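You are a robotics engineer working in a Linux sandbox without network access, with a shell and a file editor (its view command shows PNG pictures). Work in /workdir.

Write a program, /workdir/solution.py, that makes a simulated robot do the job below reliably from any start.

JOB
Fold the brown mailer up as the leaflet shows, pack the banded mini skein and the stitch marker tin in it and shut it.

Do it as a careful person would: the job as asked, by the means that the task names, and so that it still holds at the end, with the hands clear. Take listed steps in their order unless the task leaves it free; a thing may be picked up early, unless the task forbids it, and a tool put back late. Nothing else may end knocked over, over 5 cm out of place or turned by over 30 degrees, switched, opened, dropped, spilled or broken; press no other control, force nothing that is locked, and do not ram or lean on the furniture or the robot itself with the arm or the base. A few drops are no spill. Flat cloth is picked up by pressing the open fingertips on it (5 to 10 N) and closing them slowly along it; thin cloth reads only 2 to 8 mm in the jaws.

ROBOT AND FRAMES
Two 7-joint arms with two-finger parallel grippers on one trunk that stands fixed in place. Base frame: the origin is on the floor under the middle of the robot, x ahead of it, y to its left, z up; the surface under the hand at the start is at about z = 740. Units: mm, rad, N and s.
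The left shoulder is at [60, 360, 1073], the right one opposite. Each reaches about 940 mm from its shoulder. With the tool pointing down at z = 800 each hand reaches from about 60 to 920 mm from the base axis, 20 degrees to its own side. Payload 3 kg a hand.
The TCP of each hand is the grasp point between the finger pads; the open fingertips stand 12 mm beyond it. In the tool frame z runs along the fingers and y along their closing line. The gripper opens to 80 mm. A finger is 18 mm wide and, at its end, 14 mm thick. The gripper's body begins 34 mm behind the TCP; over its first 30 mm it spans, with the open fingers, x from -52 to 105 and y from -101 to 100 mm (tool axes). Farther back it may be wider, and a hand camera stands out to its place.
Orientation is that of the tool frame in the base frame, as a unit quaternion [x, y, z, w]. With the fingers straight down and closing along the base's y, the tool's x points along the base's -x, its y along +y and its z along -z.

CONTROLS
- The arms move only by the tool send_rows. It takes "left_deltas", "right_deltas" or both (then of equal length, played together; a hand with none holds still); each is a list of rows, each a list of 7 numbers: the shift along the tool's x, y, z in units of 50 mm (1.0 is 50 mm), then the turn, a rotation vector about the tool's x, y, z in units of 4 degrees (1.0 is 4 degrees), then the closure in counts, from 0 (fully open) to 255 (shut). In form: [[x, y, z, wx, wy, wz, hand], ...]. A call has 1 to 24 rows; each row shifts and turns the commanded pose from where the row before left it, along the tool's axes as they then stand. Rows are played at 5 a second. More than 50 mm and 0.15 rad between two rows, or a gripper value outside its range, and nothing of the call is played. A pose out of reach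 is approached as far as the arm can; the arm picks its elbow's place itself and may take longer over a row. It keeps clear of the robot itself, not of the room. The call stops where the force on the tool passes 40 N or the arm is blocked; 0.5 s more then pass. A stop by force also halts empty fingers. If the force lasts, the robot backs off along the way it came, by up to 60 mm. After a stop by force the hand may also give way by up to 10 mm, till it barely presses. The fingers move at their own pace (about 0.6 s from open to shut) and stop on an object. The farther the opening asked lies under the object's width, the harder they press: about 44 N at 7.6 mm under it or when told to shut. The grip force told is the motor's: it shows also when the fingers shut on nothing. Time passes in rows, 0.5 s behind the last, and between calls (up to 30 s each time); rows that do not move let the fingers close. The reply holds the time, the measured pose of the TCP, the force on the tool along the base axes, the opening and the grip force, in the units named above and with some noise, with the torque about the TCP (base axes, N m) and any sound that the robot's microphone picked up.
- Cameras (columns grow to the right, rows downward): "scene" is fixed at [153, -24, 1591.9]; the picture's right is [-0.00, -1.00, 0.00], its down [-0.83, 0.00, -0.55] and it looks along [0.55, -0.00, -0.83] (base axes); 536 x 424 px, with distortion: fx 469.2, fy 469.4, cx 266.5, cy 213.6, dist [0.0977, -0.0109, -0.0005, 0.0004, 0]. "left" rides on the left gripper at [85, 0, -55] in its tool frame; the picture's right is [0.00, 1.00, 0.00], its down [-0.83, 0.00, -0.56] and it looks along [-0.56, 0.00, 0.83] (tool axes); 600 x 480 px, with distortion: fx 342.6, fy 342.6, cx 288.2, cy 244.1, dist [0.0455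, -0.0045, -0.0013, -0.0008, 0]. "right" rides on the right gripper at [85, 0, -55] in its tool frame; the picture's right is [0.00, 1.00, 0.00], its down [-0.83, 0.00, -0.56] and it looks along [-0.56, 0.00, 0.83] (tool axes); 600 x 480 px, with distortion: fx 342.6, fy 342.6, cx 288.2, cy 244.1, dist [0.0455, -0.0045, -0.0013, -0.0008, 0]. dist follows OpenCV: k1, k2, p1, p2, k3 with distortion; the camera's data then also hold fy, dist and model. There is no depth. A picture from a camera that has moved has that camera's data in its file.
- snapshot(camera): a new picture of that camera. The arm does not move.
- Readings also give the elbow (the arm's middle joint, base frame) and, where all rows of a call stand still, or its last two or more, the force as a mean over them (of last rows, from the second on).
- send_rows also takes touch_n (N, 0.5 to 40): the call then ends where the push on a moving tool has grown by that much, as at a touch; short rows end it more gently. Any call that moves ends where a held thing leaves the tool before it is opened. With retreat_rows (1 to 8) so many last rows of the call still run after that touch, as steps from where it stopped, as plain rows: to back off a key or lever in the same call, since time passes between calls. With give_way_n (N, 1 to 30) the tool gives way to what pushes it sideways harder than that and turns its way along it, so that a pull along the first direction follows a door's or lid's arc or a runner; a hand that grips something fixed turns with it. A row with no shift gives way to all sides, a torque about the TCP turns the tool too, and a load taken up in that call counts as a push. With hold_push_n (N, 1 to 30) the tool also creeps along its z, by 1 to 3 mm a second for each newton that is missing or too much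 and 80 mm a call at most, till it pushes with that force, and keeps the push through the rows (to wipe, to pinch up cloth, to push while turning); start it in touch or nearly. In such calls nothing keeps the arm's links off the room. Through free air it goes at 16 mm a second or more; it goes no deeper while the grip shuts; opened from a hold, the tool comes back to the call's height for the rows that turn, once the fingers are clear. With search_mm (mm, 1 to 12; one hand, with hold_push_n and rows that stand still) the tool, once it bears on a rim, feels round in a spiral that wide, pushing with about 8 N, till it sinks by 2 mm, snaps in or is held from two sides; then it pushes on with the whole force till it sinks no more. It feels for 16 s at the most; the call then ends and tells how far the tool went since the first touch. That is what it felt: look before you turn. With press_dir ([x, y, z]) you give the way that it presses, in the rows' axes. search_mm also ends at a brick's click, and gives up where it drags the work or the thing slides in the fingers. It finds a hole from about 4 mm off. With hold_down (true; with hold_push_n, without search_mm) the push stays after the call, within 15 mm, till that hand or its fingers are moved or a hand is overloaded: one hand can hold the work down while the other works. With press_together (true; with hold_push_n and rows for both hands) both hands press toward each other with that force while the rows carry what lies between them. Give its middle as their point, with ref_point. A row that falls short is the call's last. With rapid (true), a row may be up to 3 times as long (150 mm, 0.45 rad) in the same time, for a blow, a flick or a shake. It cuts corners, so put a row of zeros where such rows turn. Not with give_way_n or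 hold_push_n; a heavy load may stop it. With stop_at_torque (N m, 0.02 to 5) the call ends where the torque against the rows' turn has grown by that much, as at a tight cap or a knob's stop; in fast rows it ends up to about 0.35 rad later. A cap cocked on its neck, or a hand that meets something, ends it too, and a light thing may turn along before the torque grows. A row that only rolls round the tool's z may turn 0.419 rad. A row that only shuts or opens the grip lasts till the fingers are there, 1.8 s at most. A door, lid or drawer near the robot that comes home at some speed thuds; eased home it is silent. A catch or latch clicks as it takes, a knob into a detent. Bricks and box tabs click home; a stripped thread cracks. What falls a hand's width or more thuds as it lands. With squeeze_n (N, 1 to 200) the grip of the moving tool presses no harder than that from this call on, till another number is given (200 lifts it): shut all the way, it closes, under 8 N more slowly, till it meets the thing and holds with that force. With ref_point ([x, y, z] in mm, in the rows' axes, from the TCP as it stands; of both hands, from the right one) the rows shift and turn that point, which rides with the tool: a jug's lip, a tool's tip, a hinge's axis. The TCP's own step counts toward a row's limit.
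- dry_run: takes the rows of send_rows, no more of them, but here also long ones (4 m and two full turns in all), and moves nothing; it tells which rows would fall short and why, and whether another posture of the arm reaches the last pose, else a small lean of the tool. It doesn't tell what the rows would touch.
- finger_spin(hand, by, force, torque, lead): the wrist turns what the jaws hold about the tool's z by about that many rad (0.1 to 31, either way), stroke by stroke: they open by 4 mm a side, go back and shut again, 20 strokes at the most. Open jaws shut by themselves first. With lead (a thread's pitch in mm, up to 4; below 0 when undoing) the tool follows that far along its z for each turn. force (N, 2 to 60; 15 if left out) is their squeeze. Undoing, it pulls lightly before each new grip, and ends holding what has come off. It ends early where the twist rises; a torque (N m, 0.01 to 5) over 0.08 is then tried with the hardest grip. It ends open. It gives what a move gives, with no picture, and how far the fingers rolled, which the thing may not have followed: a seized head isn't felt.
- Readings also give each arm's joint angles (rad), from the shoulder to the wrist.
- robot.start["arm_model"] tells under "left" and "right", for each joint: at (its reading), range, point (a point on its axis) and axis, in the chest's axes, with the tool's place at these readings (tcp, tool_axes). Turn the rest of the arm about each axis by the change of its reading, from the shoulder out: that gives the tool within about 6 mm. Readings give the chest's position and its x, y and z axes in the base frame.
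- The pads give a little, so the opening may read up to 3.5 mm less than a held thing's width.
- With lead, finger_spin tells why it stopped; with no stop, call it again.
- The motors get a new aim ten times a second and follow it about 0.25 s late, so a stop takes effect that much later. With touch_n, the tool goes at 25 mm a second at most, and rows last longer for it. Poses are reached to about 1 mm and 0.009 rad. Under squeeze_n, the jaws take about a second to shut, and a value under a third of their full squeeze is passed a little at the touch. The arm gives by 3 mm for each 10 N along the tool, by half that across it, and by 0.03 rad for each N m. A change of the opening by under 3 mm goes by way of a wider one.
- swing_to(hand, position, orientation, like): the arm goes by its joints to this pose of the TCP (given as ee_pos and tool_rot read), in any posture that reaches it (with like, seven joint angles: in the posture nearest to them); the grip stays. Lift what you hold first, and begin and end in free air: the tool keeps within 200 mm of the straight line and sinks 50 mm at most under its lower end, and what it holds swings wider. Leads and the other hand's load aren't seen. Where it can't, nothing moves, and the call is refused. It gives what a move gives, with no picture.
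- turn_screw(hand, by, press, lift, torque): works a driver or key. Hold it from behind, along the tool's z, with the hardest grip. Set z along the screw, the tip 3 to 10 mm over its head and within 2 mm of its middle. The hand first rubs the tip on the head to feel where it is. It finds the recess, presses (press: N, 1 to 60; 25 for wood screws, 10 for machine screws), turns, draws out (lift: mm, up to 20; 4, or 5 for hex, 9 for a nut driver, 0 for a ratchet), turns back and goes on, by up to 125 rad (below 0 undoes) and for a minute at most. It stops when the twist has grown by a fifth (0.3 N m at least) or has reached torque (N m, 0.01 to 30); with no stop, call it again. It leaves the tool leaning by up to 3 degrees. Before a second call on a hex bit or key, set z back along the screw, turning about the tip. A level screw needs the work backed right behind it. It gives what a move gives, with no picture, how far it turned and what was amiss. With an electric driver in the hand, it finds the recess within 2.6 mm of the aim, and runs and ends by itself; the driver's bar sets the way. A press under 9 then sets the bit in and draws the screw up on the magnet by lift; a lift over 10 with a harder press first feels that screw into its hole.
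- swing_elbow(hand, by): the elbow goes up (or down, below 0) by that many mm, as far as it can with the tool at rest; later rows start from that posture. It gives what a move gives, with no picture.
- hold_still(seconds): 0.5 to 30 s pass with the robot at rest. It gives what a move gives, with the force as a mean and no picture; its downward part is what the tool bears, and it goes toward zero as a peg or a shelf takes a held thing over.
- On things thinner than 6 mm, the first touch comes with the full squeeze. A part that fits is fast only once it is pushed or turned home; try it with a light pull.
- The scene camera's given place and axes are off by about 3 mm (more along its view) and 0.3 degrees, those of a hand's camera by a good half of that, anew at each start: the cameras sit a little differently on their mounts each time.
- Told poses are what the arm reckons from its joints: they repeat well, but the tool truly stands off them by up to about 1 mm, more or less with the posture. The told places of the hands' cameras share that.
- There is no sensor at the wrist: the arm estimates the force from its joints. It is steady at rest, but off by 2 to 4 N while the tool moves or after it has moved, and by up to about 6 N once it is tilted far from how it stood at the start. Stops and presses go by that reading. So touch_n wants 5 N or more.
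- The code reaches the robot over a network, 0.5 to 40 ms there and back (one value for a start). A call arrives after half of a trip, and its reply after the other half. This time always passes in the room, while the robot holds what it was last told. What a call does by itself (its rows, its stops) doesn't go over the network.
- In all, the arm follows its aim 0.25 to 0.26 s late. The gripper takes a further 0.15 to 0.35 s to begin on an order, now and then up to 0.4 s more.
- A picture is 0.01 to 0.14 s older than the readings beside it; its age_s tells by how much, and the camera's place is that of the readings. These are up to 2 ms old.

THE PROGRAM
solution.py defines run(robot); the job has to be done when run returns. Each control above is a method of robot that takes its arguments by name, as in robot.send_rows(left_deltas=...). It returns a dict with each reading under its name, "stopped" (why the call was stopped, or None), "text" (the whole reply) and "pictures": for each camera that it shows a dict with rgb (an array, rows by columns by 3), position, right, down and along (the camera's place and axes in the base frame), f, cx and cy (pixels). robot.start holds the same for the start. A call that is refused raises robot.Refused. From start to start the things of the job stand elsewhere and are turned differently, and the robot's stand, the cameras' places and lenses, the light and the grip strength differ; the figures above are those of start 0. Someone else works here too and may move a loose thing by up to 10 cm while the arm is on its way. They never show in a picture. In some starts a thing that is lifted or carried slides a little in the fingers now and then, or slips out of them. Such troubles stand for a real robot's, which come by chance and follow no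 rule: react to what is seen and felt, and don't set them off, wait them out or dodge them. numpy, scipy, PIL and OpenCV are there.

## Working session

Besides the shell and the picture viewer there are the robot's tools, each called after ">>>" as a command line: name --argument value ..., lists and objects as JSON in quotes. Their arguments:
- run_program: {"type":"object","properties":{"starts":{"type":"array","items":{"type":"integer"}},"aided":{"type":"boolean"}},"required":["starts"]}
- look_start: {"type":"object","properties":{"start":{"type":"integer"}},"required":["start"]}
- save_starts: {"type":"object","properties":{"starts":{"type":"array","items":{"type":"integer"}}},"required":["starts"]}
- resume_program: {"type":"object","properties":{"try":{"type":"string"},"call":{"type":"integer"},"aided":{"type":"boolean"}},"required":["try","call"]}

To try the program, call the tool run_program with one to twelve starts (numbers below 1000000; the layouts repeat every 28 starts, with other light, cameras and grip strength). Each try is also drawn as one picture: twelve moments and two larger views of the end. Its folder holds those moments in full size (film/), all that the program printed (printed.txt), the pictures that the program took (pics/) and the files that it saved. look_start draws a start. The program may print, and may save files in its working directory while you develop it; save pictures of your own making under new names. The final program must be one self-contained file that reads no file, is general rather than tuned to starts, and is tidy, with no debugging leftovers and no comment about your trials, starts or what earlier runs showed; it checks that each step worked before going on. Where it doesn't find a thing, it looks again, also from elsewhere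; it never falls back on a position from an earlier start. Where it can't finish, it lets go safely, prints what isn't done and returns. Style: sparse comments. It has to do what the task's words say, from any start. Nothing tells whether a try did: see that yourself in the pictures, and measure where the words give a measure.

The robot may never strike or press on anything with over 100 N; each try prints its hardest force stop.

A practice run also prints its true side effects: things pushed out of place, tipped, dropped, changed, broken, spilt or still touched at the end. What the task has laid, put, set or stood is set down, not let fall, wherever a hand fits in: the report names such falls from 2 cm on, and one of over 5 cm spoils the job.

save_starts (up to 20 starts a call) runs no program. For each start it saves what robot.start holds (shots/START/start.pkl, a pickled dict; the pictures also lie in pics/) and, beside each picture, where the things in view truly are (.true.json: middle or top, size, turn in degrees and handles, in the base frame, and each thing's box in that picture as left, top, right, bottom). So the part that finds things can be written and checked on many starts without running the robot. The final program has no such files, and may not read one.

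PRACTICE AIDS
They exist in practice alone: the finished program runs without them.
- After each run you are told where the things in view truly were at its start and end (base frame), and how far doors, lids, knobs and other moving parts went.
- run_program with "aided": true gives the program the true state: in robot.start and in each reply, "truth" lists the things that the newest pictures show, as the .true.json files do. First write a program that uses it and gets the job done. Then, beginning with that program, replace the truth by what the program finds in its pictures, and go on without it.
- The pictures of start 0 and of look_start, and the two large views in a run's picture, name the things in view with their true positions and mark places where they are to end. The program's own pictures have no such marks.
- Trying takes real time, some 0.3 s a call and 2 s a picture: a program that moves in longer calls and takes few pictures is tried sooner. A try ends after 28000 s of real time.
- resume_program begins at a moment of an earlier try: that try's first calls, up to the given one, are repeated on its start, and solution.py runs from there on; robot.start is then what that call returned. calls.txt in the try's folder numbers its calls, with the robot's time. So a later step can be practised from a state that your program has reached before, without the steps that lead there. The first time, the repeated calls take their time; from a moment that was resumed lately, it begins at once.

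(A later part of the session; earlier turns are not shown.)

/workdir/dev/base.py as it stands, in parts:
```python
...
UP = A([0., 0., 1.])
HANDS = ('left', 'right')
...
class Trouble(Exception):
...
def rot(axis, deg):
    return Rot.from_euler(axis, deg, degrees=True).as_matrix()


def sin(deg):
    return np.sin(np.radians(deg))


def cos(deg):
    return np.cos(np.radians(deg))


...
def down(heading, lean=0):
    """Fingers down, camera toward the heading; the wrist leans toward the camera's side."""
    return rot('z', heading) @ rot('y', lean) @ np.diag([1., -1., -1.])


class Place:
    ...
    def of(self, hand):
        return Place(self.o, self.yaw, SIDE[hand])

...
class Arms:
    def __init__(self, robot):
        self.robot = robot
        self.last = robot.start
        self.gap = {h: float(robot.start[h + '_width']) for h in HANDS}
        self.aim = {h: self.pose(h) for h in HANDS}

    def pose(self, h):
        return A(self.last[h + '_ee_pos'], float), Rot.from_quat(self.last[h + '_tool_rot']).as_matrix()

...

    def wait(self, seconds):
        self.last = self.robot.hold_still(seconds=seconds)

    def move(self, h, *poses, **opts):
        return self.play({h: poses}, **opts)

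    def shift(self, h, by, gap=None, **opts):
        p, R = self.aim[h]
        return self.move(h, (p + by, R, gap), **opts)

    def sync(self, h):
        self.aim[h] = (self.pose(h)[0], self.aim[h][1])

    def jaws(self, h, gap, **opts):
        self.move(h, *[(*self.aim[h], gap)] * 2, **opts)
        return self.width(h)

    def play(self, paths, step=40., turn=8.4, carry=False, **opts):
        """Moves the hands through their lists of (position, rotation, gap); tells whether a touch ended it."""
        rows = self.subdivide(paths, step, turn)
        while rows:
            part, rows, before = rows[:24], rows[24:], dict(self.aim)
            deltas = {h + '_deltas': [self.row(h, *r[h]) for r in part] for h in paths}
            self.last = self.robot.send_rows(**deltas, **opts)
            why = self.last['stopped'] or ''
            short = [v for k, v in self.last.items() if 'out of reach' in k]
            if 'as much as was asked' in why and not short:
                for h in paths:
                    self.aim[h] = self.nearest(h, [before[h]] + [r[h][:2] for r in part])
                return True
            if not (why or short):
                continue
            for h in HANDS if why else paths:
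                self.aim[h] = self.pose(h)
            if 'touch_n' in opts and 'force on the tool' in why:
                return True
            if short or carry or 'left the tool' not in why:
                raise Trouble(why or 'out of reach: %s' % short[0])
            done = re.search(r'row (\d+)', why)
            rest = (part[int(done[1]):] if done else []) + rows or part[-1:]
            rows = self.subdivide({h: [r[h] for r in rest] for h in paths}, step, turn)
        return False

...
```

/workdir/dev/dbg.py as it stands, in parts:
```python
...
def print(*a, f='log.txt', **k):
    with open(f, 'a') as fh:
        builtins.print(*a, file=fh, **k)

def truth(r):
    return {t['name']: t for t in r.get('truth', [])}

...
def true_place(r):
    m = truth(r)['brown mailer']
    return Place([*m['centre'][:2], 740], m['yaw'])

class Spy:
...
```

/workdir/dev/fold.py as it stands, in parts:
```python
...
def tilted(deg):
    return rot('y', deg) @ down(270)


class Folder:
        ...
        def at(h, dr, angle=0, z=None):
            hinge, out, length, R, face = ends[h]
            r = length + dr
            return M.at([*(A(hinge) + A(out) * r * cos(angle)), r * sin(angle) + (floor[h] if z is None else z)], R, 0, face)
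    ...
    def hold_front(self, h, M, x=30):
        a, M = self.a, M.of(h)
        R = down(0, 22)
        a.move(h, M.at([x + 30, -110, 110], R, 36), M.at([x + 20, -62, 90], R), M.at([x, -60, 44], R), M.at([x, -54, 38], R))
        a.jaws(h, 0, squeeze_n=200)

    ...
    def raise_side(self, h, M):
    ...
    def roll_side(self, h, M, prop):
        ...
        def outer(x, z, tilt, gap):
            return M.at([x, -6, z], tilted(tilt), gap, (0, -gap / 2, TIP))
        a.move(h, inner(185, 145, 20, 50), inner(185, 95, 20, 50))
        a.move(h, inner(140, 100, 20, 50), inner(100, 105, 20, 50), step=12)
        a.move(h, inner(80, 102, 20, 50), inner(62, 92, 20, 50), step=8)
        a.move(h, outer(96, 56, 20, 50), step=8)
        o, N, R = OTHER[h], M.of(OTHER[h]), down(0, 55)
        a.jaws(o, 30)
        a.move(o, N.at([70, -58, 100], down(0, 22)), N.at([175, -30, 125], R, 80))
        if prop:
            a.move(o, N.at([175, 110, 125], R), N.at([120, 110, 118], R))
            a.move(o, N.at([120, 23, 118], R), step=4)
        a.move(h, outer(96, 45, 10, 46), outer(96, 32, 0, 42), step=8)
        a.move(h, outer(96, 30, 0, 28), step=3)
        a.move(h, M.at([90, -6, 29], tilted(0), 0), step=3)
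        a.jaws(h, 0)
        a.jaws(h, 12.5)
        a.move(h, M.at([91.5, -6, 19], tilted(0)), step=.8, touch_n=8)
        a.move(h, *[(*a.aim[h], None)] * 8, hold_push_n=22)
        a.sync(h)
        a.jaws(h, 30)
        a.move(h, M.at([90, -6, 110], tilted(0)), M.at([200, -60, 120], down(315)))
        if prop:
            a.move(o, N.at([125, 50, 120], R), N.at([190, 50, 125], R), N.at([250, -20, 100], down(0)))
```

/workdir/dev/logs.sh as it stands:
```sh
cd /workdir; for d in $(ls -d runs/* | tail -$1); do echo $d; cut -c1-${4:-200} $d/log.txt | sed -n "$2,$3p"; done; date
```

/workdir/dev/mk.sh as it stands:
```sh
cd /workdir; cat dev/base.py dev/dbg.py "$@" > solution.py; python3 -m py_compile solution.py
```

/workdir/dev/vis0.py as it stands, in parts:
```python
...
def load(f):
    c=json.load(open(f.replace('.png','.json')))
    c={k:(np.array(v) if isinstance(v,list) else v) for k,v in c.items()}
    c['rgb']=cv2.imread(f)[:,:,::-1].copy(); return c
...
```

>>> resume_program --try "runs/037_start55" --call 115 --aided true

```text
start 55: the program ran to its end; ended at 291 s after 17 calls; force stops 0; side effects: yarn box left dust is still touched; yarn box right roll is still touched; picture: runs/040_start55/film.png
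truly, at the start (base frame, mm): brown mailer middle [535.0, -109.0, 741.0], turned -112.0 degrees; banded mini skein middle [793.0, 150.0, 752.0], turned 133.0 degrees; brown mailer inside top [539.0, -110.0, 743.0], turned -112.0 degrees; stitch marker tin middle [324.0, -184.0, 749.0], turned -124.0 degrees; brown mailer left inner wall middle [609.0, 77.0, 741.0], turned to 0.0 degrees (shut 90.0, open 0.0); brown mailer left wall top middle [596.0, 43.0, 741.0], turned to 0.0 degrees (shut 90.0, open 0.0); brown mailer left front ear middle [497.0, 29.0, 741.0], turned to -0.0 degrees (shut 90.0, open 0.0); brown mailer left outer wall middle [582.0, 9.0, 741.0], turned to -0.0 degrees (shut 90.0, open 0.0); brown mailer right inner wall middle [461.0, -295.0, 741.0], turned to 0.0 degrees (shut 90.0, open 0.0); brown mailer left back ear middle [657.0, -35.0, 741.0], turned to 0.0 degrees (shut 90.0, open 0.0); brown mailer right back ear middle [573.0, -246.0, 741.0], turned to 0.0 degrees (shut 90.0, open 0.0); brown mailer right wall top middle [475.0, -261.0, 741.0], turned to 0.0 degrees (shut 90.0, open 0.0); brown mailer right outer wall middle [488.0, -227.0, 741.0], turned to -0.0 degrees (shut 90.0, open 0.0); brown mailer right lid wing middle [657.0, -272.0, 741.0], turned to 0.0 degrees (shut 90.0, open 0.0); brown mailer front wall middle [454.0, -77.0, 741.0], turned to 0.0 degrees (shut 90.0, open 0.0); brown mailer right front ear middle [413.0, -183.0, 741.0], turned to -0.0 degrees (shut 90.0, open 0.0)
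truly, at the end (base frame, mm): brown mailer middle [525.0, -85.0, 741.0], turned -109.0 degrees; brown mailer inside top [528.0, -87.0, 743.0], turned -109.0 degrees; stitch marker tin middle [314.0, -180.0, 749.0], turned -125.0 degrees; brown mailer right outer wall middle [495.0, -174.0, 775.0], turned to 89.6 degrees (shut 90.0, open 0.0); brown mailer right inner wall middle [497.0, -167.0, 776.0], turned to 95.6 degrees (shut 90.0, open 0.0); brown mailer right front ear middle [466.0, -161.0, 774.0], turned to 89.5 degrees (shut 90.0, open 0.0); brown mailer right wall top middle [496.0, -171.0, 809.0], turned to 83.7 degrees (shut 90.0, open 0.0); brown mailer right back ear middle [524.0, -180.0, 773.0], turned to 89.5 degrees (shut 90.0, open 0.0); brown mailer left lid wing middle [619.0, -5.0, 860.0], turned to 1.5 degrees (shut 90.0, open 0.0); brown mailer left back ear middle [583.0, -7.0, 773.0], turned to 81.9 degrees (shut 90.0, open 0.0); brown mailer front wall middle [473.0, -68.0, 775.0], turned to 88.4 degrees (shut 90.0, open 0.0); brown mailer back wall middle [575.0, -102.0, 775.0], turned to 91.1 degrees (shut 90.0, open 0.0); brown mailer right lid wing middle [551.0, -207.0, 860.0], turned to 0.1 degrees (shut 90.0, open 0.0); brown mailer left front ear middle [524.0, 8.0, 774.0], turned to 93.1 degrees (shut 90.0, open 0.0); brown mailer left outer wall middle [565.0, 35.0, 742.0], turned to 0.2 degrees (shut 90.0, open 0.0); brown mailer left wall top middle [577.0, 70.0, 742.0], turned to 1.0 degrees (shut 90.0, open 0.0)
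truly, parts that move: brown mailer left inner wall turns from 90 (shut) to 0 (open) degrees: 0 at the start, 0 to 13.5 on the way, 13.1 at the end; brown mailer left wall top turns from 90 (shut) to 0 (open) degrees: 0 at the start, 0 to 1 on the way, 1 at the end; brown mailer left front ear turns from 90 (shut) to 0 (open) degrees: -0 at the start, -0 to 93.5 on the way, 93.1 at the end; brown mailer left outer wall turns from 90 (shut) to 0 (open) degrees: -0 at the start, -0 to 2.4 on the way, 0.2 at the end; brown mailer right inner wall turns from 90 (shut) to 0 (open) degrees: 0 at the start, 0 to 110.8 on the way, 95.6 at the end; brown mailer left back ear turns from 90 (shut) to 0 (open) degrees: 0 at the start, 0 to 82.3 on the way, 81.9 at the end; brown mailer right back ear turns from 90 (shut) to 0 (open) degrees: 0 at the start, 0 to 93.3 on the way, 89.5 at the end; brown mailer right wall top turns from 90 (shut) to 0 (open) degrees: 0 at the start, 0 to 91.3 on the way, 83.7 at the end
```

```bash
cd /workdir && sh dev/logs.sh 1 1 60 390 | sed -E 's/ (lfe|lbe|rfe|rbe|lid)=-?[0-9]+//g'
```

```text
runs/040_start55
    [88.9, 91.3, 65.2]
{'name': 'brown mailer right inner wall', 'centre': [500.0, -156.0, 778.0], 'handles': [[503.0, -146.0, 755.0]], 'moves': 'turns', 'axis': [-0.95, 0.32, 0.0], 'pivot': [495.0, -169.0, 808.0], 'now': 65.2, 'shut_open': [90.0, 0.0]}
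1 267s run r(85 -8 30.1)F(-1 -1 4)w19.7 F=89 B=91 li=13 ro=89 rt=88 ri=77 lw=2 | 524 -89 742 y-108 t0 
    [89.4, 87.5, 77.4]
2 269s run r(87 -7 30.6)F(-1 -1 8)w15.9 F=89 B=91 li=13 ro=90 rt=76 ri=94 lw=2 | 524 -88 741 y-108 t0 
3 270s run r(87 -7 30.6)F(-1 -1 8)w15.9 F=89 B=91 li=13 ro=90 rt=76 ri=94 lw=2 | 524 -88 741 y-108 t0 
    [89.9, 75.8, 94.3]
4 272s run r(87 -7 29.7)F(1 -4 19)w15.9 F=89 B=91 li=13 ro=90 rt=75 ri=95 lw=2 | 524 -88 741 y-108 t0 
    [90.1, 75.0, 95.3]
5 273s run r(87 -7 29.6)F(-2 -2 11)w15.1 F=89 B=91 li=13 ro=90 rt=74 ri=98 lw=2 | 524 -88 741 y-108 t0 
    [89.6, 74.1, 97.6]
6 274s run r(90 -7 26.0)F(1 -3 4)w9.0 F=89 B=91 ro=90 rt=69 ri=111 lw=2 | 525 -87 742 y-109 t0 stopped in row 2 (right hand): the held thing left the tool; the commanded pose is now the measured one
7 275s run r(89 -6 27.0)F(-0 -3 1)w10.7 F=89 B=91 ro=90 rt=69 ri=109 lw=2 | 524 -87 742 y-109 t0 
8 276s run r(89 -6 27.5)F(-1 -3 1)w10.7 F=89 B=91 ro=90 rt=69 ri=109 lw=2 | 524 -87 742 y-109 t0 
    [89.9, 69.1, 109.0]
9 278s run r(89 -6 25.4)F(3 -7 18)w11.0 F=89 B=91 ro=90 rt=70 ri=108 lw=2 | 524 -86 741 y-109 t0 
    [89.8, 69.8, 108.4]
10 279s run r(90 -6 25.6)F(2 -5 10)w10.7 F=89 B=91 ro=90 rt=69 ri=109 lw=2 | 525 -86 741 y-109 t0 
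    [89.9, 69.4, 108.8]
11 281s run r(90 -7 24.7)F(1 -3 3)w24.6 F=88 B=91 ro=90 rt=81 ri=99 lw=2 | 525 -86 741 y-109 t0 heard: click, click stopped in row 1 (right hand): the held thing left the tool; the commanded pose is now the measured one
12 282s run r(90 -6 27.5)F(0 -3 1)w9.9 F=88 B=91 ro=90 rt=81 ri=99 lw=2 | 524 -86 743 y-109 t1 
13 283s run r(90 -6 27.4)F(0 -3 1)w9.9 F=88 B=91 ro=90 rt=81 ri=99 lw=2 | 524 -86 743 y-109 t1 
    [89.7, 80.8, 99.0]
14 285s run r(90 -6 24.2)F(4 -7 20)w10.1 F=88 B=91 ro=90 rt=83 ri=98 lw=2 | 525 -86 742 y-109 t0 
    [90.1, 82.7, 97.6]
15 286s run r(89 -6 24.1)F(2 -4 12)w9.9 F=88 B=91 ro=90 rt=85 ri=96 lw=2 | 525 -86 741 y-109 t0 
    [89.9, 84.7, 95.6]
16 288s run r(91 -6 24.3)F(0 -3 1)w21.5 F=88 B=91 ro=90 rt=84 ri=96 lw=2 | 525 -85 741 y-109 t0 
17 290s run F=88 B=91 ro=90 rt=84 ri=96 lw=2 | 525 -85 741 y-109 t0 
    [89.6, 83.7, 95.6]
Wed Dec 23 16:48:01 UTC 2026
```

```bash
cd /workdir && python3 - <<'E'
import pickle
fh=open('runs/040_start55/trace.pkl','rb')
while True:
    try: n,name,r=pickle.load(fh)
    except EOFError: break
    if n==11: print({k:v for k,v in r.items() if k not in('truth','text')})
s=open('dev/base.py').read()
s=s.replace("        self.aim = {h: self.pose(h) for h in HANDS}\n","        self.aim = {h: self.pose(h) for h in HANDS}\n        self.clicks = 0\n",1)
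s=s.replace('''    def wait(self, seconds):
        self.last = self.robot.hold_still(seconds=seconds)
''','''    def note(self, reply):
        self.last = reply
        self.clicks += str(reply.get('heard')).count('click')

    def wait(self, seconds):
        self.note(self.robot.hold_still(seconds=seconds))
''')
s=s.replace("self.last = self.robot.send_rows(**deltas, **opts)","self.note(self.robot.send_rows(**deltas, **opts))")
open('dev/base.py','w').write(s)
s=open('dev/fold.py').read()
i,j=s.index("        a.move(h, M.at([90, -6, 29], tilted(0), 0), step=3)"),s.index("        a.move(h, M.at([90, -6, 110]")
s=s[:i]+'''        a.clicks = 0
        for gap in (9.4, 9.1, 9.7, 8.8, 10):
            a.move(h, M.at([90, -6, 28], tilted(0), gap), step=3)
            a.jaws(h, gap)
            a.move(h, *[(*a.aim[h], None)] * 12, hold_push_n=22)
            a.sync(h)
            a.jaws(h, 20)
            if a.clicks:
                break
        a.jaws(h, 30)
'''+s[j:]
open('dev/fold.py','w').write(s)
E
cat > dev/e2.py <<'E'

def run(robot):
    robot = Spy(robot)
    a = Arms(robot); f = Folder(a)
    P = lambda: true_place(a.last)
    a.gap['left'] = 0
    try:
        f.roll_side('right', P(), True)
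        f.hold_front('right', P(), 45)
        f.raise_side('left', P())
        f.roll_side('left', P(), False)
    except Trouble as e:
        print('TROUBLE', e)
E
sh dev/mk.sh dev/fold.py dev/e2.py
```

```text
{'stopped': 'stopped in row 1 (right hand): the held thing left the tool; the commanded pose is now the measured one', 'time': 280.9, 'left_ee_pos': [591.4, 26.8, 862.5], 'left_tool_rot': [0.729, 0.502, -0.384, 0.264], 'left_wrist_force': [-0.3, 2.8, -1.7], 'left_moment': [-0.09, 0.34, -0.09], 'left_width': 80.0, 'left_gripper_force': 0.0, 'left_joint angles': [-0.543, 0.998, 1.012, 1.927, 0.253, 0.705, -1.902], 'left_elbow': [343.9, 449.9, 1207.0], 'right_ee_pos': [489.4, -169.0, 776.7], 'right_tool_rot': [0.166, 0.986, 0.002, 0.001], 'right_wrist_force': [-3.4, 0.5, 2.8], 'right_moment': [0.2, -0.21, 0.07], 'right_width': 24.6, 'right_gripper_force': 0.0, 'right_joint angles': [0.805, 0.431, -0.311, 2.452, 0.445, 0.3, 0.428], 'right_elbow': [219.0, -231.0, 1327.0], "right joints allow a turn about the tool's z of": [2.094, -5.236], 'chest position': [-0.1, 0.1, 1072.8], 'chest axes': [[1.0, 0.0, 0.0], [0.0, 1.0, 0.0], [0.0, 0.0, 1.0]], 'heard': 'click, click', 'stopped in row 1 (right hand)': 'the held thing left the tool; the commanded pose is now the measured one'}
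```

>>> resume_program --try "runs/034_start55" --call 105 --aided true

```text
start 55: the program ran to its end; ended at 318 s after 36 calls; force stops 0; side effects: yarn box on the floor; picture: runs/041_start55/film.png
truly, at the start (base frame, mm): brown mailer middle [535.0, -109.0, 741.0], turned -112.0 degrees; banded mini skein middle [793.0, 150.0, 752.0], turned 133.0 degrees; brown mailer inside top [539.0, -110.0, 743.0], turned -112.0 degrees; stitch marker tin middle [324.0, -184.0, 749.0], turned -124.0 degrees; brown mailer left inner wall middle [609.0, 77.0, 741.0], turned to 0.0 degrees (shut 90.0, open 0.0); brown mailer left wall top middle [596.0, 43.0, 741.0], turned to 0.0 degrees (shut 90.0, open 0.0); brown mailer left front ear middle [497.0, 29.0, 741.0], turned to -0.0 degrees (shut 90.0, open 0.0); brown mailer left outer wall middle [582.0, 9.0, 741.0], turned to -0.0 degrees (shut 90.0, open 0.0); brown mailer right inner wall middle [461.0, -295.0, 741.0], turned to 0.0 degrees (shut 90.0, open 0.0); brown mailer left back ear middle [657.0, -35.0, 741.0], turned to 0.0 degrees (shut 90.0, open 0.0); brown mailer right back ear middle [573.0, -246.0, 741.0], turned to 0.0 degrees (shut 90.0, open 0.0); brown mailer right wall top middle [475.0, -261.0, 741.0], turned to 0.0 degrees (shut 90.0, open 0.0); brown mailer right outer wall middle [488.0, -227.0, 741.0], turned to -0.0 degrees (shut 90.0, open 0.0); brown mailer right lid wing middle [657.0, -272.0, 741.0], turned to 0.0 degrees (shut 90.0, open 0.0); brown mailer front wall middle [454.0, -77.0, 741.0], turned to 0.0 degrees (shut 90.0, open 0.0); brown mailer right front ear middle [413.0, -183.0, 741.0], turned to -0.0 degrees (shut 90.0, open 0.0)
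truly, at the end (base frame, mm): brown mailer middle [679.0, 133.0, 1.0], turned 73.0 degrees; banded mini skein middle [793.0, 150.0, 752.0], turned 133.0 degrees; brown mailer inside top [675.0, 134.0, 3.0], turned 73.0 degrees; stitch marker tin middle [314.0, -180.0, 749.0], turned -124.0 degrees; mailer leaflet middle [899.0, -317.0, 873.0], turned -135.0 degrees
truly, parts that move: brown mailer left inner wall turns from 90 (shut) to 0 (open) degrees: 0 at the start, 0 to 13.5 on the way, 12.9 at the end; brown mailer left wall top turns from 90 (shut) to 0 (open) degrees: 0 at the start, 0 to 0 on the way, 0 at the end; brown mailer left front ear turns from 90 (shut) to 0 (open) degrees: -0 at the start, -0 to 93.5 on the way, 92.8 at the end; brown mailer left outer wall turns from 90 (shut) to 0 (open) degrees: -0 at the start, -0 to 2.4 on the way, -0 at the end; brown mailer right inner wall turns from 90 (shut) to 0 (open) degrees: 0 at the start, 0 to 109.7 on the way, 86.2 at the end; brown mailer left back ear turns from 90 (shut) to 0 (open) degrees: 0 at the start, 0 to 82.3 on the way, 81.7 at the end; brown mailer right back ear turns from 90 (shut) to 0 (open) degrees: 0 at the start, 0 to 93.3 on the way, 89.3 at the end; brown mailer right wall top turns from 90 (shut) to 0 (open) degrees: 0 at the start, 0 to 88.9 on the way, 58.1 at the end
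```

```bash
cd /workdir && sh dev/logs.sh 1 11 90 290 | sed -E 's/ (lfe|lbe|rfe|rbe|lid)=-?[0-9]+//g' | grep -v raise_side
```

```text
runs/041_start55
11 268s roll_side r(90 -7 30.1)F(-1 -4 6)w10.4 F=89 B=91 ro=90 rt=70 ri=109 lw=4 | 525 -86 742 y-110 t0 
12 269s roll_side r(89 -8 30.1)F(-0 -4 6)w10.4 F=89 B=91 ro=90 rt=70 ri=109 lw=4 | 525 -87 741 y-110 t0 
13 272s roll_side r(90 -7 25.5)F(3 -4 23)w10.4 F=89 B=91 ro=90 rt=69 ri=110 lw=4 | 525 -86 742 y-110 t0 
14 274s roll_side r(89 -7 26.0)F(-1 -1 2)w20.3 F=89 B=91 ro=90 rt=69 ri=110 lw=2 | 524 -86 741 y-109 t0 
15 275s roll_side r(90 -6 25.8)F(-2 -2 13)w10.1 F=89 B=91 ro=90 rt=69 ri=110 lw=2 | 525 -86 742 y-110 t0 
16 276s roll_side r(90 -6 25.8)F(-3 -2 14)w10.1 F=89 B=91 ro=90 rt=69 ri=110 lw=2 | 525 -86 742 y-110 t0 
17 279s roll_side r(90 -6 25.8)F(-1 -3 22)w10.1 F=89 B=91 ro=90 rt=69 ri=110 lw=3 | 525 -86 742 y-110 t0 
18 281s roll_side r(86 -7 26.0)F(-0 -2 1)w20.0 F=89 B=91 li=13 ro=89 rt=70 ri=97 lw=2 | 523 -89 741 y-109 t0 
19 283s roll_side r(87 -6 25.3)F(-3 1 16)w14.2 F=89 B=91 li=13 ro=90 rt=73 ri=101 lw=3 | 523 -89 741 y-110 t0 
20 284s roll_side r(87 -5 25.3)F(-2 1 15)w14.2 F=89 B=91 li=13 ro=90 rt=72 ri=101 lw=3 | 523 -89 741 y-110 t0 
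21 286s roll_side r(88 -6 25.3)F(2 -1 24)w13.6 F=89 B=91 li=13 ro=90 rt=72 ri=102 lw=4 | 524 -89 741 y-110 t0 
22 288s roll_side r(90 -7 25.7)F(-0 -3 3)w20.3 F=89 B=91 li=13 ro=90 rt=69 ri=104 lw=4 | 525 -87 741 y-110 t0 
23 289s roll_side r(89 -6 25.6)F(-0 0 14)w11.9 F=89 B=91 li=13 ro=90 rt=70 ri=106 lw=4 | 524 -88 741 y-110 t0 
24 290s roll_side r(89 -6 25.6)F(-0 0 14)w11.9 F=89 B=91 li=13 ro=90 rt=70 ri=107 lw=4 | 524 -88 741 y-110 t0 
25 293s roll_side r(89 -7 25.5)F(1 -1 22)w11.6 F=89 B=91 li=13 ro=90 rt=70 ri=107 lw=4 | 524 -88 741 y-110 t0 
26 295s roll_side r(85 -6 26.2)F(-2 -1 2)w20.6 F=89 B=91 li=13 ro=89 rt=68 ri=99 lw=2 | 522 -91 742 y-110 t0 
27 296s roll_side r(87 -7 25.1)F(3 -1 15)w15.7 F=89 B=91 li=13 ro=89 rt=75 ri=96 lw=4 | 523 -90 741 y-110 t0 
28 297s roll_side r(88 -7 25.1)F(3 -0 16)w15.4 F=89 B=91 li=13 ro=89 rt=75 ri=97 lw=4 | 523 -90 741 y-110 t0 
29 300s roll_side r(87 -7 25.3)F(2 1 19)w14.8 F=89 B=91 li=13 ro=90 rt=73 ri=99 lw=4 | 523 -90 741 y-110 t0 
30 302s roll_side r(85 -6 26.2)F(-0 -2 2)w20.3 F=89 B=91 li=13 ro=89 rt=68 ri=98 lw=1 | 521 -92 741 y-110 t0 
31 303s roll_side r(84 -8 26.4)F(0 -2 2)w30.4 F=89 B=91 li=13 ro=88 rt=67 ri=92 lw=1 | 521 -93 741 y-109 t0 
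32 305s roll_side r(65 -13 111.5)F(0 0 -0)w29.9 F=89 B=91 tuck=15 ro=87 rt=58 ri=87 | 384 -187 788 y-69 t21 
33 308s roll_side l(-243 318 96.5)F(1 1 -1)w80.0 F=89 B=91 tuck=15 ro=87 rt=58 ri=86 | 384 -187 787 y-69 t20 
34 312s hold_front r(-434 185 30.3)F(-1 2 2)w35.7  | 657 108 61 y72 t34 heard: thud, thud
35 313s hold_front r(-462 206 30.3)F(-1 1 2)w0.0  | 679 133 1 y73 t0 
TROUBLE out of reach: row 21 (row 21: joint 7 at its end (1 is at the shoulder); short by 13.0 mm and 0.14 rad)
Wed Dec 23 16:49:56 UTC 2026
```

```bash
cd /workdir && python3 - <<'E'
s=open('dev/fold.py').read()
i,j=s.index("        for gap in (9.4"),s.index("        a.jaws(h, 30)\n        a.move(h, M.at([90, -6, 110]")
s=s[:i]+'''        for attempt in range(3):
            a.move(h, M.at([90, -6, 29], tilted(0), 0), step=3, squeeze_n=200)
            a.jaws(h, 0)
            a.jaws(h, 0, squeeze_n=8)
            a.move(h, *[(*a.aim[h], None)] * 12, *[(*a.aim[h], 18)] * 12, hold_push_n=22)
            a.sync(h)
            if a.clicks:
                break
        else:
            raise Trouble('the tabs did not click')
'''+s[j:].replace("a.jaws(h, 30)","a.jaws(h, 30, squeeze_n=200)",1)
open('dev/fold.py','w').write(s)
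E
sh dev/mk.sh dev/fold.py dev/e2.py
```

```text
(no output)
```

>>> resume_program --try "runs/034_start55" --call 105 --aided true

```text
start 55: the program ran to its end; ended at 291 s after 20 calls; force stops 1, the hardest at 40 N; side effects: yarn box front is still touched; picture: runs/042_start55/film.png
truly, at the start (base frame, mm): brown mailer middle [535.0, -109.0, 741.0], turned -112.0 degrees; banded mini skein middle [793.0, 150.0, 752.0], turned 133.0 degrees; brown mailer inside top [539.0, -110.0, 743.0], turned -112.0 degrees; stitch marker tin middle [324.0, -184.0, 749.0], turned -124.0 degrees; brown mailer left inner wall middle [609.0, 77.0, 741.0], turned to 0.0 degrees (shut 90.0, open 0.0); brown mailer left wall top middle [596.0, 43.0, 741.0], turned to 0.0 degrees (shut 90.0, open 0.0); brown mailer left front ear middle [497.0, 29.0, 741.0], turned to -0.0 degrees (shut 90.0, open 0.0); brown mailer left outer wall middle [582.0, 9.0, 741.0], turned to -0.0 degrees (shut 90.0, open 0.0); brown mailer right inner wall middle [461.0, -295.0, 741.0], turned to 0.0 degrees (shut 90.0, open 0.0); brown mailer left back ear middle [657.0, -35.0, 741.0], turned to 0.0 degrees (shut 90.0, open 0.0); brown mailer right back ear middle [573.0, -246.0, 741.0], turned to 0.0 degrees (shut 90.0, open 0.0); brown mailer right wall top middle [475.0, -261.0, 741.0], turned to 0.0 degrees (shut 90.0, open 0.0); brown mailer right outer wall middle [488.0, -227.0, 741.0], turned to -0.0 degrees (shut 90.0, open 0.0); brown mailer right lid wing middle [657.0, -272.0, 741.0], turned to 0.0 degrees (shut 90.0, open 0.0); brown mailer front wall middle [454.0, -77.0, 741.0], turned to 0.0 degrees (shut 90.0, open 0.0); brown mailer right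 front ear middle [413.0, -183.0, 741.0], turned to -0.0 degrees (shut 90.0, open 0.0)
truly, at the end (base frame, mm): brown mailer middle [524.0, -86.0, 742.0], turned -109.0 degrees; brown mailer inside top [527.0, -87.0, 743.0], turned -109.0 degrees; stitch marker tin middle [314.0, -180.0, 749.0], turned -125.0 degrees; brown mailer left inner wall middle [589.0, 102.0, 750.0], turned to 13.0 degrees (shut 90.0, open 0.0); brown mailer right front ear middle [466.0, -161.0, 774.0], turned to 89.5 degrees (shut 90.0, open 0.0); brown mailer front wall middle [473.0, -68.0, 775.0], turned to 90.2 degrees (shut 90.0, open 0.0); brown mailer left wall top middle [578.0, 69.0, 742.0], turned to 1.0 degrees (shut 90.0, open 0.0); brown mailer right inner wall middle [495.0, -168.0, 776.0], turned to 91.5 degrees (shut 90.0, open 0.0); brown mailer right outer wall middle [493.0, -174.0, 775.0], turned to 89.6 degrees (shut 90.0, open 0.0); brown mailer right wall top middle [494.0, -171.0, 809.0], turned to 87.8 degrees (shut 90.0, open 0.0); brown mailer right back ear middle [522.0, -181.0, 773.0], turned to 89.5 degrees (shut 90.0, open 0.0); brown mailer left outer wall middle [566.0, 34.0, 742.0], turned to 0.1 degrees (shut 90.0, open 0.0); brown mailer back wall middle [574.0, -104.0, 775.0], turned to 90.9 degrees (shut 90.0, open 0.0); brown mailer left front ear middle [525.0, 8.0, 774.0], turned to 93.1 degrees (shut 90.0, open 0.0); brown mailer lid middle [584.0, -107.0, 860.0], turned to -13.6 degrees (shut 90.0, open 0.0); brown mailer right lid wing middle [549.0, -208.0, 860.0], turned to 0.1 degrees (shut 90.0, open 0.0)
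truly, parts that move: brown mailer left inner wall turns from 90 (shut) to 0 (open) degrees: 0 at the start, 0 to 13.5 on the way, 13 at the end; brown mailer left wall top turns from 90 (shut) to 0 (open) degrees: 0 at the start, 0 to 1 on the way, 1 at the end; brown mailer left front ear turns from 90 (shut) to 0 (open) degrees: -0 at the start, -0 to 93.5 on the way, 93.1 at the end; brown mailer left outer wall turns from 90 (shut) to 0 (open) degrees: -0 at the start, -0 to 2.4 on the way, 0.1 at the end; brown mailer right inner wall turns from 90 (shut) to 0 (open) degrees: 0 at the start, 0 to 109.9 on the way, 91.5 at the end; brown mailer left back ear turns from 90 (shut) to 0 (open) degrees: 0 at the start, 0 to 82.3 on the way, 81.9 at the end; brown mailer right back ear turns from 90 (shut) to 0 (open) degrees: 0 at the start, 0 to 93.3 on the way, 89.5 at the end; brown mailer right wall top turns from 90 (shut) to 0 (open) degrees: 0 at the start, 0 to 88.9 on the way, 87.8 at the end
```

```bash
cd /workdir && sh dev/logs.sh 1 11 90 290 | sed -E 's/ (lfe|lbe|rfe|rbe|lid)=-?[0-9]+//g' | grep -v raise_side
```

```text
runs/042_start55
11 269s roll_side r(90 -9 31.1)F(-1 -4 6)w9.0 F=89 B=91 li=13 ro=90 rt=70 ri=110 lw=5 | 527 -86 742 y-110 t0 
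12 270s roll_side r(90 -9 31.0)F(-1 -3 7)w9.0 F=89 B=91 li=13 ro=90 rt=70 ri=110 lw=6 | 527 -87 742 y-110 t0 
13 271s roll_side r(90 -8 31.0)F(-1 -1 7)w9.3 F=89 B=91 li=13 ro=90 rt=70 ri=110 lw=6 | 527 -87 742 y-111 t0 
14 277s roll_side r(89 -8 23.5)F(-3 -5 22)w17.4 F=89 B=91 ro=90 rt=89 ri=92 lw=4 | 527 -86 742 y-110 t0 heard: click, click
15 278s roll_side r(88 -8 23.8)F(-2 -2 5)w30.4 F=89 B=91 ro=90 rt=88 ri=92 lw=2 | 525 -86 741 y-109 t0 
16 281s roll_side r(200 -68 113.1)F(1 -2 1)w30.4 B=91 tuck=15 li=13 ro=90 rt=88 ri=92 lw=2 | 524 -86 741 y-109 t0 
17 283s roll_side l(-250 -13 97.0)F(0 -0 -1)w80.0 F=89 li=13 ro=90 rt=88 ri=92 lw=2 | 524 -86 741 y-109 t0 
18 286s hold_front r(47 -55 30.6)F(1 -3 5)w36.5 F=89 B=91 li=13 ro=90 rt=88 ri=92 lw=2 | 524 -86 741 y-109 t0 
19 288s hold_front r(47 -55 30.8)F(0 -1 2)w2.6 F=90 B=91 li=13 ro=90 rt=88 ri=92 lw=1 | 524 -86 742 y-109 t0 
TROUBLE stopped in row 14 (left hand): the force on the tool passed its limit at 40 N (the readings are from after the stop); the commanded pose is now the measured one
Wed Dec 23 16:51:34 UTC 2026
```

```bash
cd /workdir
python3 - <<'E'
s=open('dev/base.py').read()
s=s.replace('''    def jaws(self''','''    def leave(self, h, *poses, **opts):
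        """Moves out into free air, where the measured pose tells the commanded one."""
        self.move(h, *poses, **opts)
        if np.linalg.norm(self.pose(h)[0] - self.aim[h][0]) > 1.5:
            self.wait(.5)
            self.sync(h)

    def jaws(self''')
open('dev/base.py','w').write(s)
s=open('dev/fold.py').read()
s=s.replace("a.move(o, N.at([70, -58, 100]","a.leave(o, N.at([70, -58, 100]")
s=s.replace("        a.move(h, M.at([90, -6, 110], tilted(0)), M.at([200, -60, 120], down(315)))\n","        a.leave(h, M.at([90, -6, 110], tilted(0)))\n        a.move(h, M.at([200, -60, 120], down(315)))\n")
open('dev/fold.py','w').write(s)
E
sh dev/mk.sh dev/fold.py dev/e2.py
```

```text
(no output)
```

>>> resume_program --try "runs/034_start55" --call 105 --aided true

```text
start 55: the program ran to its end; ended at 279 s after 16 calls; force stops 1, the hardest at 40 N; side effects: yarn box left dust is still touched; yarn box right side is still touched; yarn box right inner is still touched; picture: runs/043_start55/film.png
truly, at the start (base frame, mm): brown mailer middle [535.0, -109.0, 741.0], turned -112.0 degrees; banded mini skein middle [793.0, 150.0, 752.0], turned 133.0 degrees; brown mailer inside top [539.0, -110.0, 743.0], turned -112.0 degrees; stitch marker tin middle [324.0, -184.0, 749.0], turned -124.0 degrees; brown mailer left inner wall middle [609.0, 77.0, 741.0], turned to 0.0 degrees (shut 90.0, open 0.0); brown mailer left wall top middle [596.0, 43.0, 741.0], turned to 0.0 degrees (shut 90.0, open 0.0); brown mailer left front ear middle [497.0, 29.0, 741.0], turned to -0.0 degrees (shut 90.0, open 0.0); brown mailer left outer wall middle [582.0, 9.0, 741.0], turned to -0.0 degrees (shut 90.0, open 0.0); brown mailer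 right inner wall middle [461.0, -295.0, 741.0], turned to 0.0 degrees (shut 90.0, open 0.0); brown mailer left back ear middle [657.0, -35.0, 741.0], turned to 0.0 degrees (shut 90.0, open 0.0); brown mailer right back ear middle [573.0, -246.0, 741.0], turned to 0.0 degrees (shut 90.0, open 0.0); brown mailer right wall top middle [475.0, -261.0, 741.0], turned to 0.0 degrees (shut 90.0, open 0.0); brown mailer right outer wall middle [488.0, -227.0, 741.0], turned to -0.0 degrees (shut 90.0, open 0.0); brown mailer right lid wing middle [657.0, -272.0, 741.0], turned to 0.0 degrees (shut 90.0, open 0.0); brown mailer front wall middle [454.0, -77.0, 741.0], turned to 0.0 degrees (shut 90.0, open 0.0); brown mailer right front ear middle [413.0, -183.0, 741.0], turned to -0.0 degrees (shut 90.0, open 0.0)
truly, at the end (base frame, mm): brown mailer middle [527.0, -88.0, 742.0], turned -111.0 degrees; brown mailer inside top [530.0, -90.0, 744.0], turned -111.0 degrees; stitch marker tin middle [314.0, -180.0, 749.0], turned -125.0 degrees; brown mailer right inner wall middle [496.0, -170.0, 778.0], turned to 108.0 degrees (shut 90.0, open 0.0); brown mailer right outer wall middle [494.0, -176.0, 775.0], turned to 90.0 degrees (shut 90.0, open 0.0); brown mailer right front ear middle [465.0, -162.0, 775.0], turned to 89.5 degrees (shut 90.0, open 0.0); brown mailer right wall top middle [495.0, -173.0, 810.0], turned to 72.2 degrees (shut 90.0, open 0.0); brown mailer right back ear middle [522.0, -183.0, 773.0], turned to 89.5 degrees (shut 90.0, open 0.0); brown mailer left lid wing middle [620.0, -10.0, 862.0], turned to 4.6 degrees (shut 90.0, open 0.0); brown mailer left back ear middle [587.0, -12.0, 774.0], turned to 81.9 degrees (shut 90.0, open 0.0); brown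 mailer front wall middle [475.0, -69.0, 775.0], turned to 87.6 degrees (shut 90.0, open 0.0); brown mailer right lid wing middle [546.0, -211.0, 860.0], turned to 0.1 degrees (shut 90.0, open 0.0); brown mailer back wall middle [576.0, -107.0, 776.0], turned to 91.1 degrees (shut 90.0, open 0.0); brown mailer left front ear middle [528.0, 5.0, 776.0], turned to 93.0 degrees (shut 90.0, open 0.0); brown mailer left outer wall middle [572.0, 30.0, 743.0], turned to -0.4 degrees (shut 90.0, open 0.0); brown mailer left wall top middle [585.0, 65.0, 743.0], turned to 1.0 degrees (shut 90.0, open 0.0)
truly, parts that move: brown mailer left inner wall turns from 90 (shut) to 0 (open) degrees: 0 at the start, 0 to 13.5 on the way, 12.9 at the end; brown mailer left wall top turns from 90 (shut) to 0 (open) degrees: 0 at the start, 0 to 1 on the way, 1 at the end; brown mailer left front ear turns from 90 (shut) to 0 (open) degrees: -0 at the start, -0 to 93.5 on the way, 93 at the end; brown mailer left outer wall turns from 90 (shut) to 0 (open) degrees: -0 at the start, -0.4 to 2.4 on the way, -0.4 at the end; brown mailer right inner wall turns from 90 (shut) to 0 (open) degrees: 0 at the start, 0 to 110.8 on the way, 108 at the end; brown mailer left back ear turns from 90 (shut) to 0 (open) degrees: 0 at the start, 0 to 82.3 on the way, 81.9 at the end; brown mailer right back ear turns from 90 (shut) to 0 (open) degrees: 0 at the start, 0 to 93.3 on the way, 89.5 at the end; brown mailer right wall top turns from 90 (shut) to 0 (open) degrees: 0 at the start, 0 to 86.7 on the way, 72.2 at the end
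```

```bash
cd /workdir && sh dev/logs.sh 1 13 90 290 | sed -E 's/ (lfe|lbe|rfe|rbe|lid)=-?[0-9]+//g'
```

```text
runs/043_start55
13 270s roll_side r(90 -8 30.7)F(1 -3 7)w9.0 F=89 B=91 ro=90 rt=69 ri=111 lw=5 | 527 -88 742 y-111 t0 
14 271s roll_side r(90 -8 30.7)F(1 -3 7)w9.3 F=89 B=91 ro=90 rt=69 ri=111 lw=5 | 527 -88 742 y-111 t0 
15 277s roll_side r(90 -7 25.4)F(4 -5 24)w18.3 F=89 B=91 ro=90 rt=71 ri=102 lw=5 | 527 -87 741 y-111 t0 
16 279s roll_side r(91 -8 25.7)F(0 -3 1)w9.0 F=88 B=91 li=13 ro=90 rt=72 ri=108 lw=5 | 527 -88 742 y-111 t0 stopped in row 2 (right hand): the force on the tool passed its limit at 40 N (the readings are from after the stop); the commande
TROUBLE stopped in row 2 (right hand): the force on the tool passed its limit at 40 N (the readings are from after the stop); the commanded pose is now the measured one
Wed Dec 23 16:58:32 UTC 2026
```

```bash
cd /workdir && cp dev/e2.py dev/e_side.py && cat > dev/e2.py <<'E'

def run(robot):
    robot = Spy(robot)
    a = Arms(robot); f = Folder(a)
    P = lambda: true_place(a.last)
    h='right'; a.gap[h]=0
    def fine():
        T = truth(a.last)
        print('   ', [round(T['brown mailer right '+k]['now'],1) for k in ('outer wall','wall top','inner wall')])
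    try:
        fine()
        M = P()
        a.move(h, *[(*a.aim[h], None)] * 12, hold_push_n=18, hold_down=True); fine()
        for t in range(5):
            p, R = a.aim[h]
            R = M.R @ rot('y', -1.2) @ M.R.T @ R
            a.move(h, *[(p, R, None)] * 4, hold_push_n=18, hold_down=True); fine()
        a.sync(h)
        a.jaws(h, 22)
        a.wait(2); fine()
    except Trouble as e:
        print('TROUBLE', e)
E
sh dev/mk.sh dev/fold.py dev/e2.py
```

```text
(no output)
```

>>> resume_program --try "runs/043_start55" --call 119 --aided true

```text
start 55: the program ran to its end; ended at 286 s after 8 calls; force stops 0; side effects: yarn box left dust is still touched; yarn box right roll is still touched; picture: runs/044_start55/film.png
truly, at the start (base frame, mm): brown mailer middle [535.0, -109.0, 741.0], turned -112.0 degrees; banded mini skein middle [793.0, 150.0, 752.0], turned 133.0 degrees; brown mailer inside top [539.0, -110.0, 743.0], turned -112.0 degrees; stitch marker tin middle [324.0, -184.0, 749.0], turned -124.0 degrees; brown mailer left inner wall middle [609.0, 77.0, 741.0], turned to 0.0 degrees (shut 90.0, open 0.0); brown mailer left wall top middle [596.0, 43.0, 741.0], turned to 0.0 degrees (shut 90.0, open 0.0); brown mailer left front ear middle [497.0, 29.0, 741.0], turned to -0.0 degrees (shut 90.0, open 0.0); brown mailer left outer wall middle [582.0, 9.0, 741.0], turned to -0.0 degrees (shut 90.0, open 0.0); brown mailer right inner wall middle [461.0, -295.0, 741.0], turned to 0.0 degrees (shut 90.0, open 0.0); brown mailer left back ear middle [657.0, -35.0, 741.0], turned to 0.0 degrees (shut 90.0, open 0.0); brown mailer right back ear middle [573.0, -246.0, 741.0], turned to 0.0 degrees (shut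 90.0, open 0.0); brown mailer right wall top middle [475.0, -261.0, 741.0], turned to 0.0 degrees (shut 90.0, open 0.0); brown mailer right outer wall middle [488.0, -227.0, 741.0], turned to -0.0 degrees (shut 90.0, open 0.0); brown mailer right lid wing middle [657.0, -272.0, 741.0], turned to 0.0 degrees (shut 90.0, open 0.0); brown mailer front wall middle [454.0, -77.0, 741.0], turned to 0.0 degrees (shut 90.0, open 0.0); brown mailer right front ear middle [413.0, -183.0, 741.0], turned to -0.0 degrees (shut 90.0, open 0.0)
truly, at the end (base frame, mm): brown mailer middle [527.0, -87.0, 741.0], turned -111.0 degrees; brown mailer inside top [531.0, -89.0, 743.0], turned -111.0 degrees; stitch marker tin middle [314.0, -180.0, 749.0], turned -125.0 degrees; brown mailer right outer wall middle [495.0, -175.0, 775.0], turned to 89.9 degrees (shut 90.0, open 0.0); brown mailer right inner wall middle [497.0, -168.0, 778.0], turned to 109.0 degrees (shut 90.0, open 0.0); brown mailer right front ear middle [467.0, -161.0, 774.0], turned to 89.5 degrees (shut 90.0, open 0.0); brown mailer right wall top middle [496.0, -172.0, 810.0], turned to 69.7 degrees (shut 90.0, open 0.0); brown mailer right back ear middle [523.0, -182.0, 773.0], turned to 89.5 degrees (shut 90.0, open 0.0); brown mailer left lid wing middle [620.0, -8.0, 860.0], turned to 5.3 degrees (shut 90.0, open 0.0); brown mailer front wall middle [476.0, -68.0, 775.0], turned to 89.1 degrees (shut 90.0, open 0.0); brown mailer right lid wing middle [547.0, -209.0, 860.0], turned to 0.1 degrees (shut 90.0, open 0.0); brown mailer back wall middle [577.0, -106.0, 775.0], turned to 91.3 degrees (shut 90.0, open 0.0); brown mailer left front ear middle [530.0, 6.0, 774.0], turned to 93.1 degrees (shut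 90.0, open 0.0); brown mailer left outer wall middle [572.0, 32.0, 742.0], turned to 0.2 degrees (shut 90.0, open 0.0); brown mailer left wall top middle [585.0, 66.0, 742.0], turned to 1.0 degrees (shut 90.0, open 0.0); brown mailer lid middle [585.0, -109.0, 860.0], turned to -10.6 degrees (shut 90.0, open 0.0)
truly, parts that move: brown mailer left inner wall turns from 90 (shut) to 0 (open) degrees: 0 at the start, 0 to 13.5 on the way, 13.5 at the end; brown mailer left wall top turns from 90 (shut) to 0 (open) degrees: 0 at the start, 0 to 1 on the way, 1 at the end; brown mailer left front ear turns from 90 (shut) to 0 (open) degrees: -0 at the start, -0 to 93.5 on the way, 93.1 at the end; brown mailer left outer wall turns from 90 (shut) to 0 (open) degrees: -0 at the start, -0 to 2.4 on the way, 0.2 at the end; brown mailer right inner wall turns from 90 (shut) to 0 (open) degrees: 0 at the start, 0 to 110.8 on the way, 109 at the end; brown mailer left back ear turns from 90 (shut) to 0 (open) degrees: 0 at the start, 0 to 82.3 on the way, 82 at the end; brown mailer right back ear turns from 90 (shut) to 0 (open) degrees: 0 at the start, 0 to 93.3 on the way, 89.5 at the end; brown mailer right wall top turns from 90 (shut) to 0 (open) degrees: 0 at the start, 0 to 86.7 on the way, 69.7 at the end
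```

```bash
cd /workdir && sh dev/logs.sh 1 1 90 290 | sed -E 's/ (lfe|lbe|rfe|rbe|lid)=-?[0-9]+//g'
```

```text
runs/044_start55
    [90.0, 69.2, 110.8]
1 274s run r(90 -7 25.9)F(3 -4 17)w9.3 F=89 B=91 ro=90 rt=69 ri=111 lw=6 | 527 -88 742 y-111 t0 
    [90.0, 69.3, 110.7]
2 276s run r(90 -7 25.9)F(3 -5 19)w9.3 F=89 B=91 ro=90 rt=70 ri=110 lw=6 | 527 -88 741 y-111 t0 
    [90.0, 69.5, 110.5]
3 277s run r(90 -7 25.8)F(3 -4 17)w9.3 F=89 B=91 ro=90 rt=70 ri=110 lw=5 | 527 -88 741 y-111 t0 
    [90.0, 69.7, 110.3]
4 278s run r(90 -7 25.8)F(3 -5 17)w9.9 F=89 B=91 ro=90 rt=70 ri=110 lw=5 | 527 -88 741 y-111 t0 
    [90.0, 69.9, 110.1]
5 280s run r(90 -7 25.8)F(5 -4 19)w9.9 F=89 B=91 ro=90 rt=70 ri=110 lw=5 | 527 -88 741 y-111 t0 
    [90.0, 70.0, 110.0]
6 281s run r(91 -7 25.8)F(5 -6 19)w10.4 F=89 B=91 ro=90 rt=70 ri=110 lw=6 | 527 -87 741 y-111 t0 
    [90.0, 70.1, 109.9]
7 283s run r(92 -7 25.8)F(7 -6 23)w22.3 F=89 B=91 ro=90 rt=70 ri=109 lw=5 | 527 -87 741 y-111 t0 
8 286s run F=89 B=91 ro=90 rt=70 ri=109 lw=5 | 527 -87 741 y-111 t0 
    [89.9, 69.7, 109.0]
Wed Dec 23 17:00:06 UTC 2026
```

```bash
cd /workdir && cat > dev/tab.py <<'E'
import pickle,sys,numpy as np,glob
c=lambda d:np.cos(np.radians(d)); s=lambda d:np.sin(np.radians(d))
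for run in sys.argv[1:]:
    fh=open(glob.glob('runs/%s_*/trace.pkl'%run)[0],'rb'); prev={}
    while True:
        try: n,name,r=pickle.load(fh)
        except EOFError: break
        T={t['name']:t for t in r.get('truth',[])}
        for h in('left','right'):
            try: o,t,i=[T['brown mailer %s %s'%(h,k)]['now'] for k in ('outer wall','wall top','inner wall')]
            except KeyError: continue
            if o+t+i>266 and prev.get(h)!=(o,t,i):
                prev[h]=(o,t,i)
                print(run,n,h[0],o,t,i,'tab x %.2f z %.2f'%(93.3+67*c(o)+6.8*c(o+t)+68*c(o+t+i),1.5+67*s(o)+6.8*s(o+t)+68*s(o+t+i)),'w',r[h+'_width'],'Fz',r[h+'_wrist_force'][2],r.get('heard',''))
E
python3 dev/tab.py 036 038 040 041 042 043
```

```text
036 11 r 90.0 71.0 109.1 tab x 86.99 z 2.71 w 9.0 Fz 6.2 
036 12 r 90.0 71.1 109.0 tab x 86.99 z 2.70 w 9.0 Fz 6.1 
036 13 r 89.9 69.4 109.4 tab x 85.51 z 2.92 w 29.9 Fz 0.8 
036 14 r 89.9 69.3 109.4 tab x 85.40 z 2.93 w 29.9 Fz 1.9 
038 1 r 90.0 69.4 110.6 tab x 86.93 z 2.89 w 9.3 Fz 6.7 
038 3 r 90.0 69.3 110.7 tab x 86.94 z 2.90 w 9.3 Fz 19.4 
038 4 r 90.0 69.9 110.1 tab x 86.91 z 2.84 w 9.3 Fz 28.8 
038 5 r 90.0 70.1 110.0 tab x 87.02 z 2.81 w 9.0 Fz 28.9 
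040 6 r 90.0 69.3 110.8 tab x 87.06 z 2.90 w 9.0 Fz 4.0 
040 7 r 89.9 69.0 109.2 tab x 84.82 z 2.99 w 10.7 Fz 1.4 
040 8 r 89.9 69.1 109.0 tab x 84.70 z 2.98 w 10.7 Fz 1.3 
040 9 r 89.8 69.8 108.4 tab x 84.79 z 2.91 w 11.0 Fz 18.2 
040 10 r 89.9 69.4 108.8 tab x 84.80 z 2.94 w 10.7 Fz 9.8 
040 11 r 89.7 80.7 98.6 tab x 85.76 z 1.64 w 24.6 Fz 2.8 click, click
040 12 r 89.7 80.8 99.0 tab x 86.35 z 1.62 w 9.9 Fz 1.3 
040 14 r 90.1 82.7 97.6 tab x 86.91 z 1.35 w 10.1 Fz 19.5 
040 15 r 89.9 84.7 95.6 tab x 86.88 z 1.14 w 9.9 Fz 12.3 
040 16 r 89.6 83.7 95.6 tab x 85.71 z 1.30 w 21.5 Fz 1.0 
041 11 r 89.9 69.5 108.6 tab x 84.68 z 2.93 w 10.4 Fz 5.7 
041 13 r 89.9 69.3 109.7 tab x 85.75 z 2.93 w 10.4 Fz 23.2 
041 14 r 89.9 69.2 109.7 tab x 85.64 z 2.94 w 20.3 Fz 1.6 
041 15 r 89.9 69.3 109.6 tab x 85.64 z 2.93 w 10.1 Fz 13.3 
041 16 r 89.9 69.2 109.7 tab x 85.64 z 2.94 w 10.1 Fz 13.7 
041 25 r 89.8 69.6 107.0 tab x 82.90 z 3.03 w 11.6 Fz 22.0 
042 11 r 90.0 70.2 109.9 tab x 87.02 z 2.80 w 9.0 Fz 6.2 
042 12 r 90.0 70.2 109.8 tab x 86.90 z 2.80 w 9.0 Fz 7.0 
042 13 r 90.0 70.2 109.9 tab x 87.02 z 2.80 w 9.3 Fz 6.9 
042 14 r 90.3 88.9 91.5 tab x 86.98 z 0.60 w 17.4 Fz 22.2 click, click
042 15 r 89.6 87.9 91.5 tab x 85.79 z 0.81 w 30.4 Fz 4.6 
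042 19 r 89.6 87.8 91.5 tab x 85.67 z 0.82 w 2.6 Fz 1.6 
043 12 r 90.0 69.3 110.8 tab x 87.06 z 2.90 w 9.0 Fz 7.0 
043 14 r 90.0 69.2 110.8 tab x 86.94 z 2.91 w 9.3 Fz 7.4 
043 16 r 90.0 72.2 108.0 tab x 87.06 z 2.58 w 9.0 Fz 1.0 
```

```bash
cd /workdir && cat > dev/e2.py <<'E'

def run(robot):
    robot = Spy(robot)
    a = Arms(robot); f = Folder(a)
    P = lambda: true_place(a.last)
    h='right'; a.gap[h]=0
    try:
        M = P(); N = M.of('left'); R = down(0, 55)
        a.move('left', N.at([125, 50, 120], R), N.at([190, 50, 125], R))
        a.wait(3)
        a.move(h, *[(*a.aim[h], None)] * 16, hold_push_n=24)
        a.shift(h, UP * 8)
        a.jaws(h, 0, squeeze_n=200)
        a.jaws(h, 0, squeeze_n=2)
        a.move(h, *[(*a.aim[h], None)] * 16, hold_push_n=24)
        a.move('left', N.at([200, -50, 150], down(300)), N.at([140, -50, 150], down(200)), N.at([75, -5, 100], down(180, -15)))
        robot.snapshot(camera='left')
    except Trouble as e:
        print('TROUBLE', e)
E
sh dev/mk.sh dev/fold.py dev/e2.py
```

```text
(no output)
```

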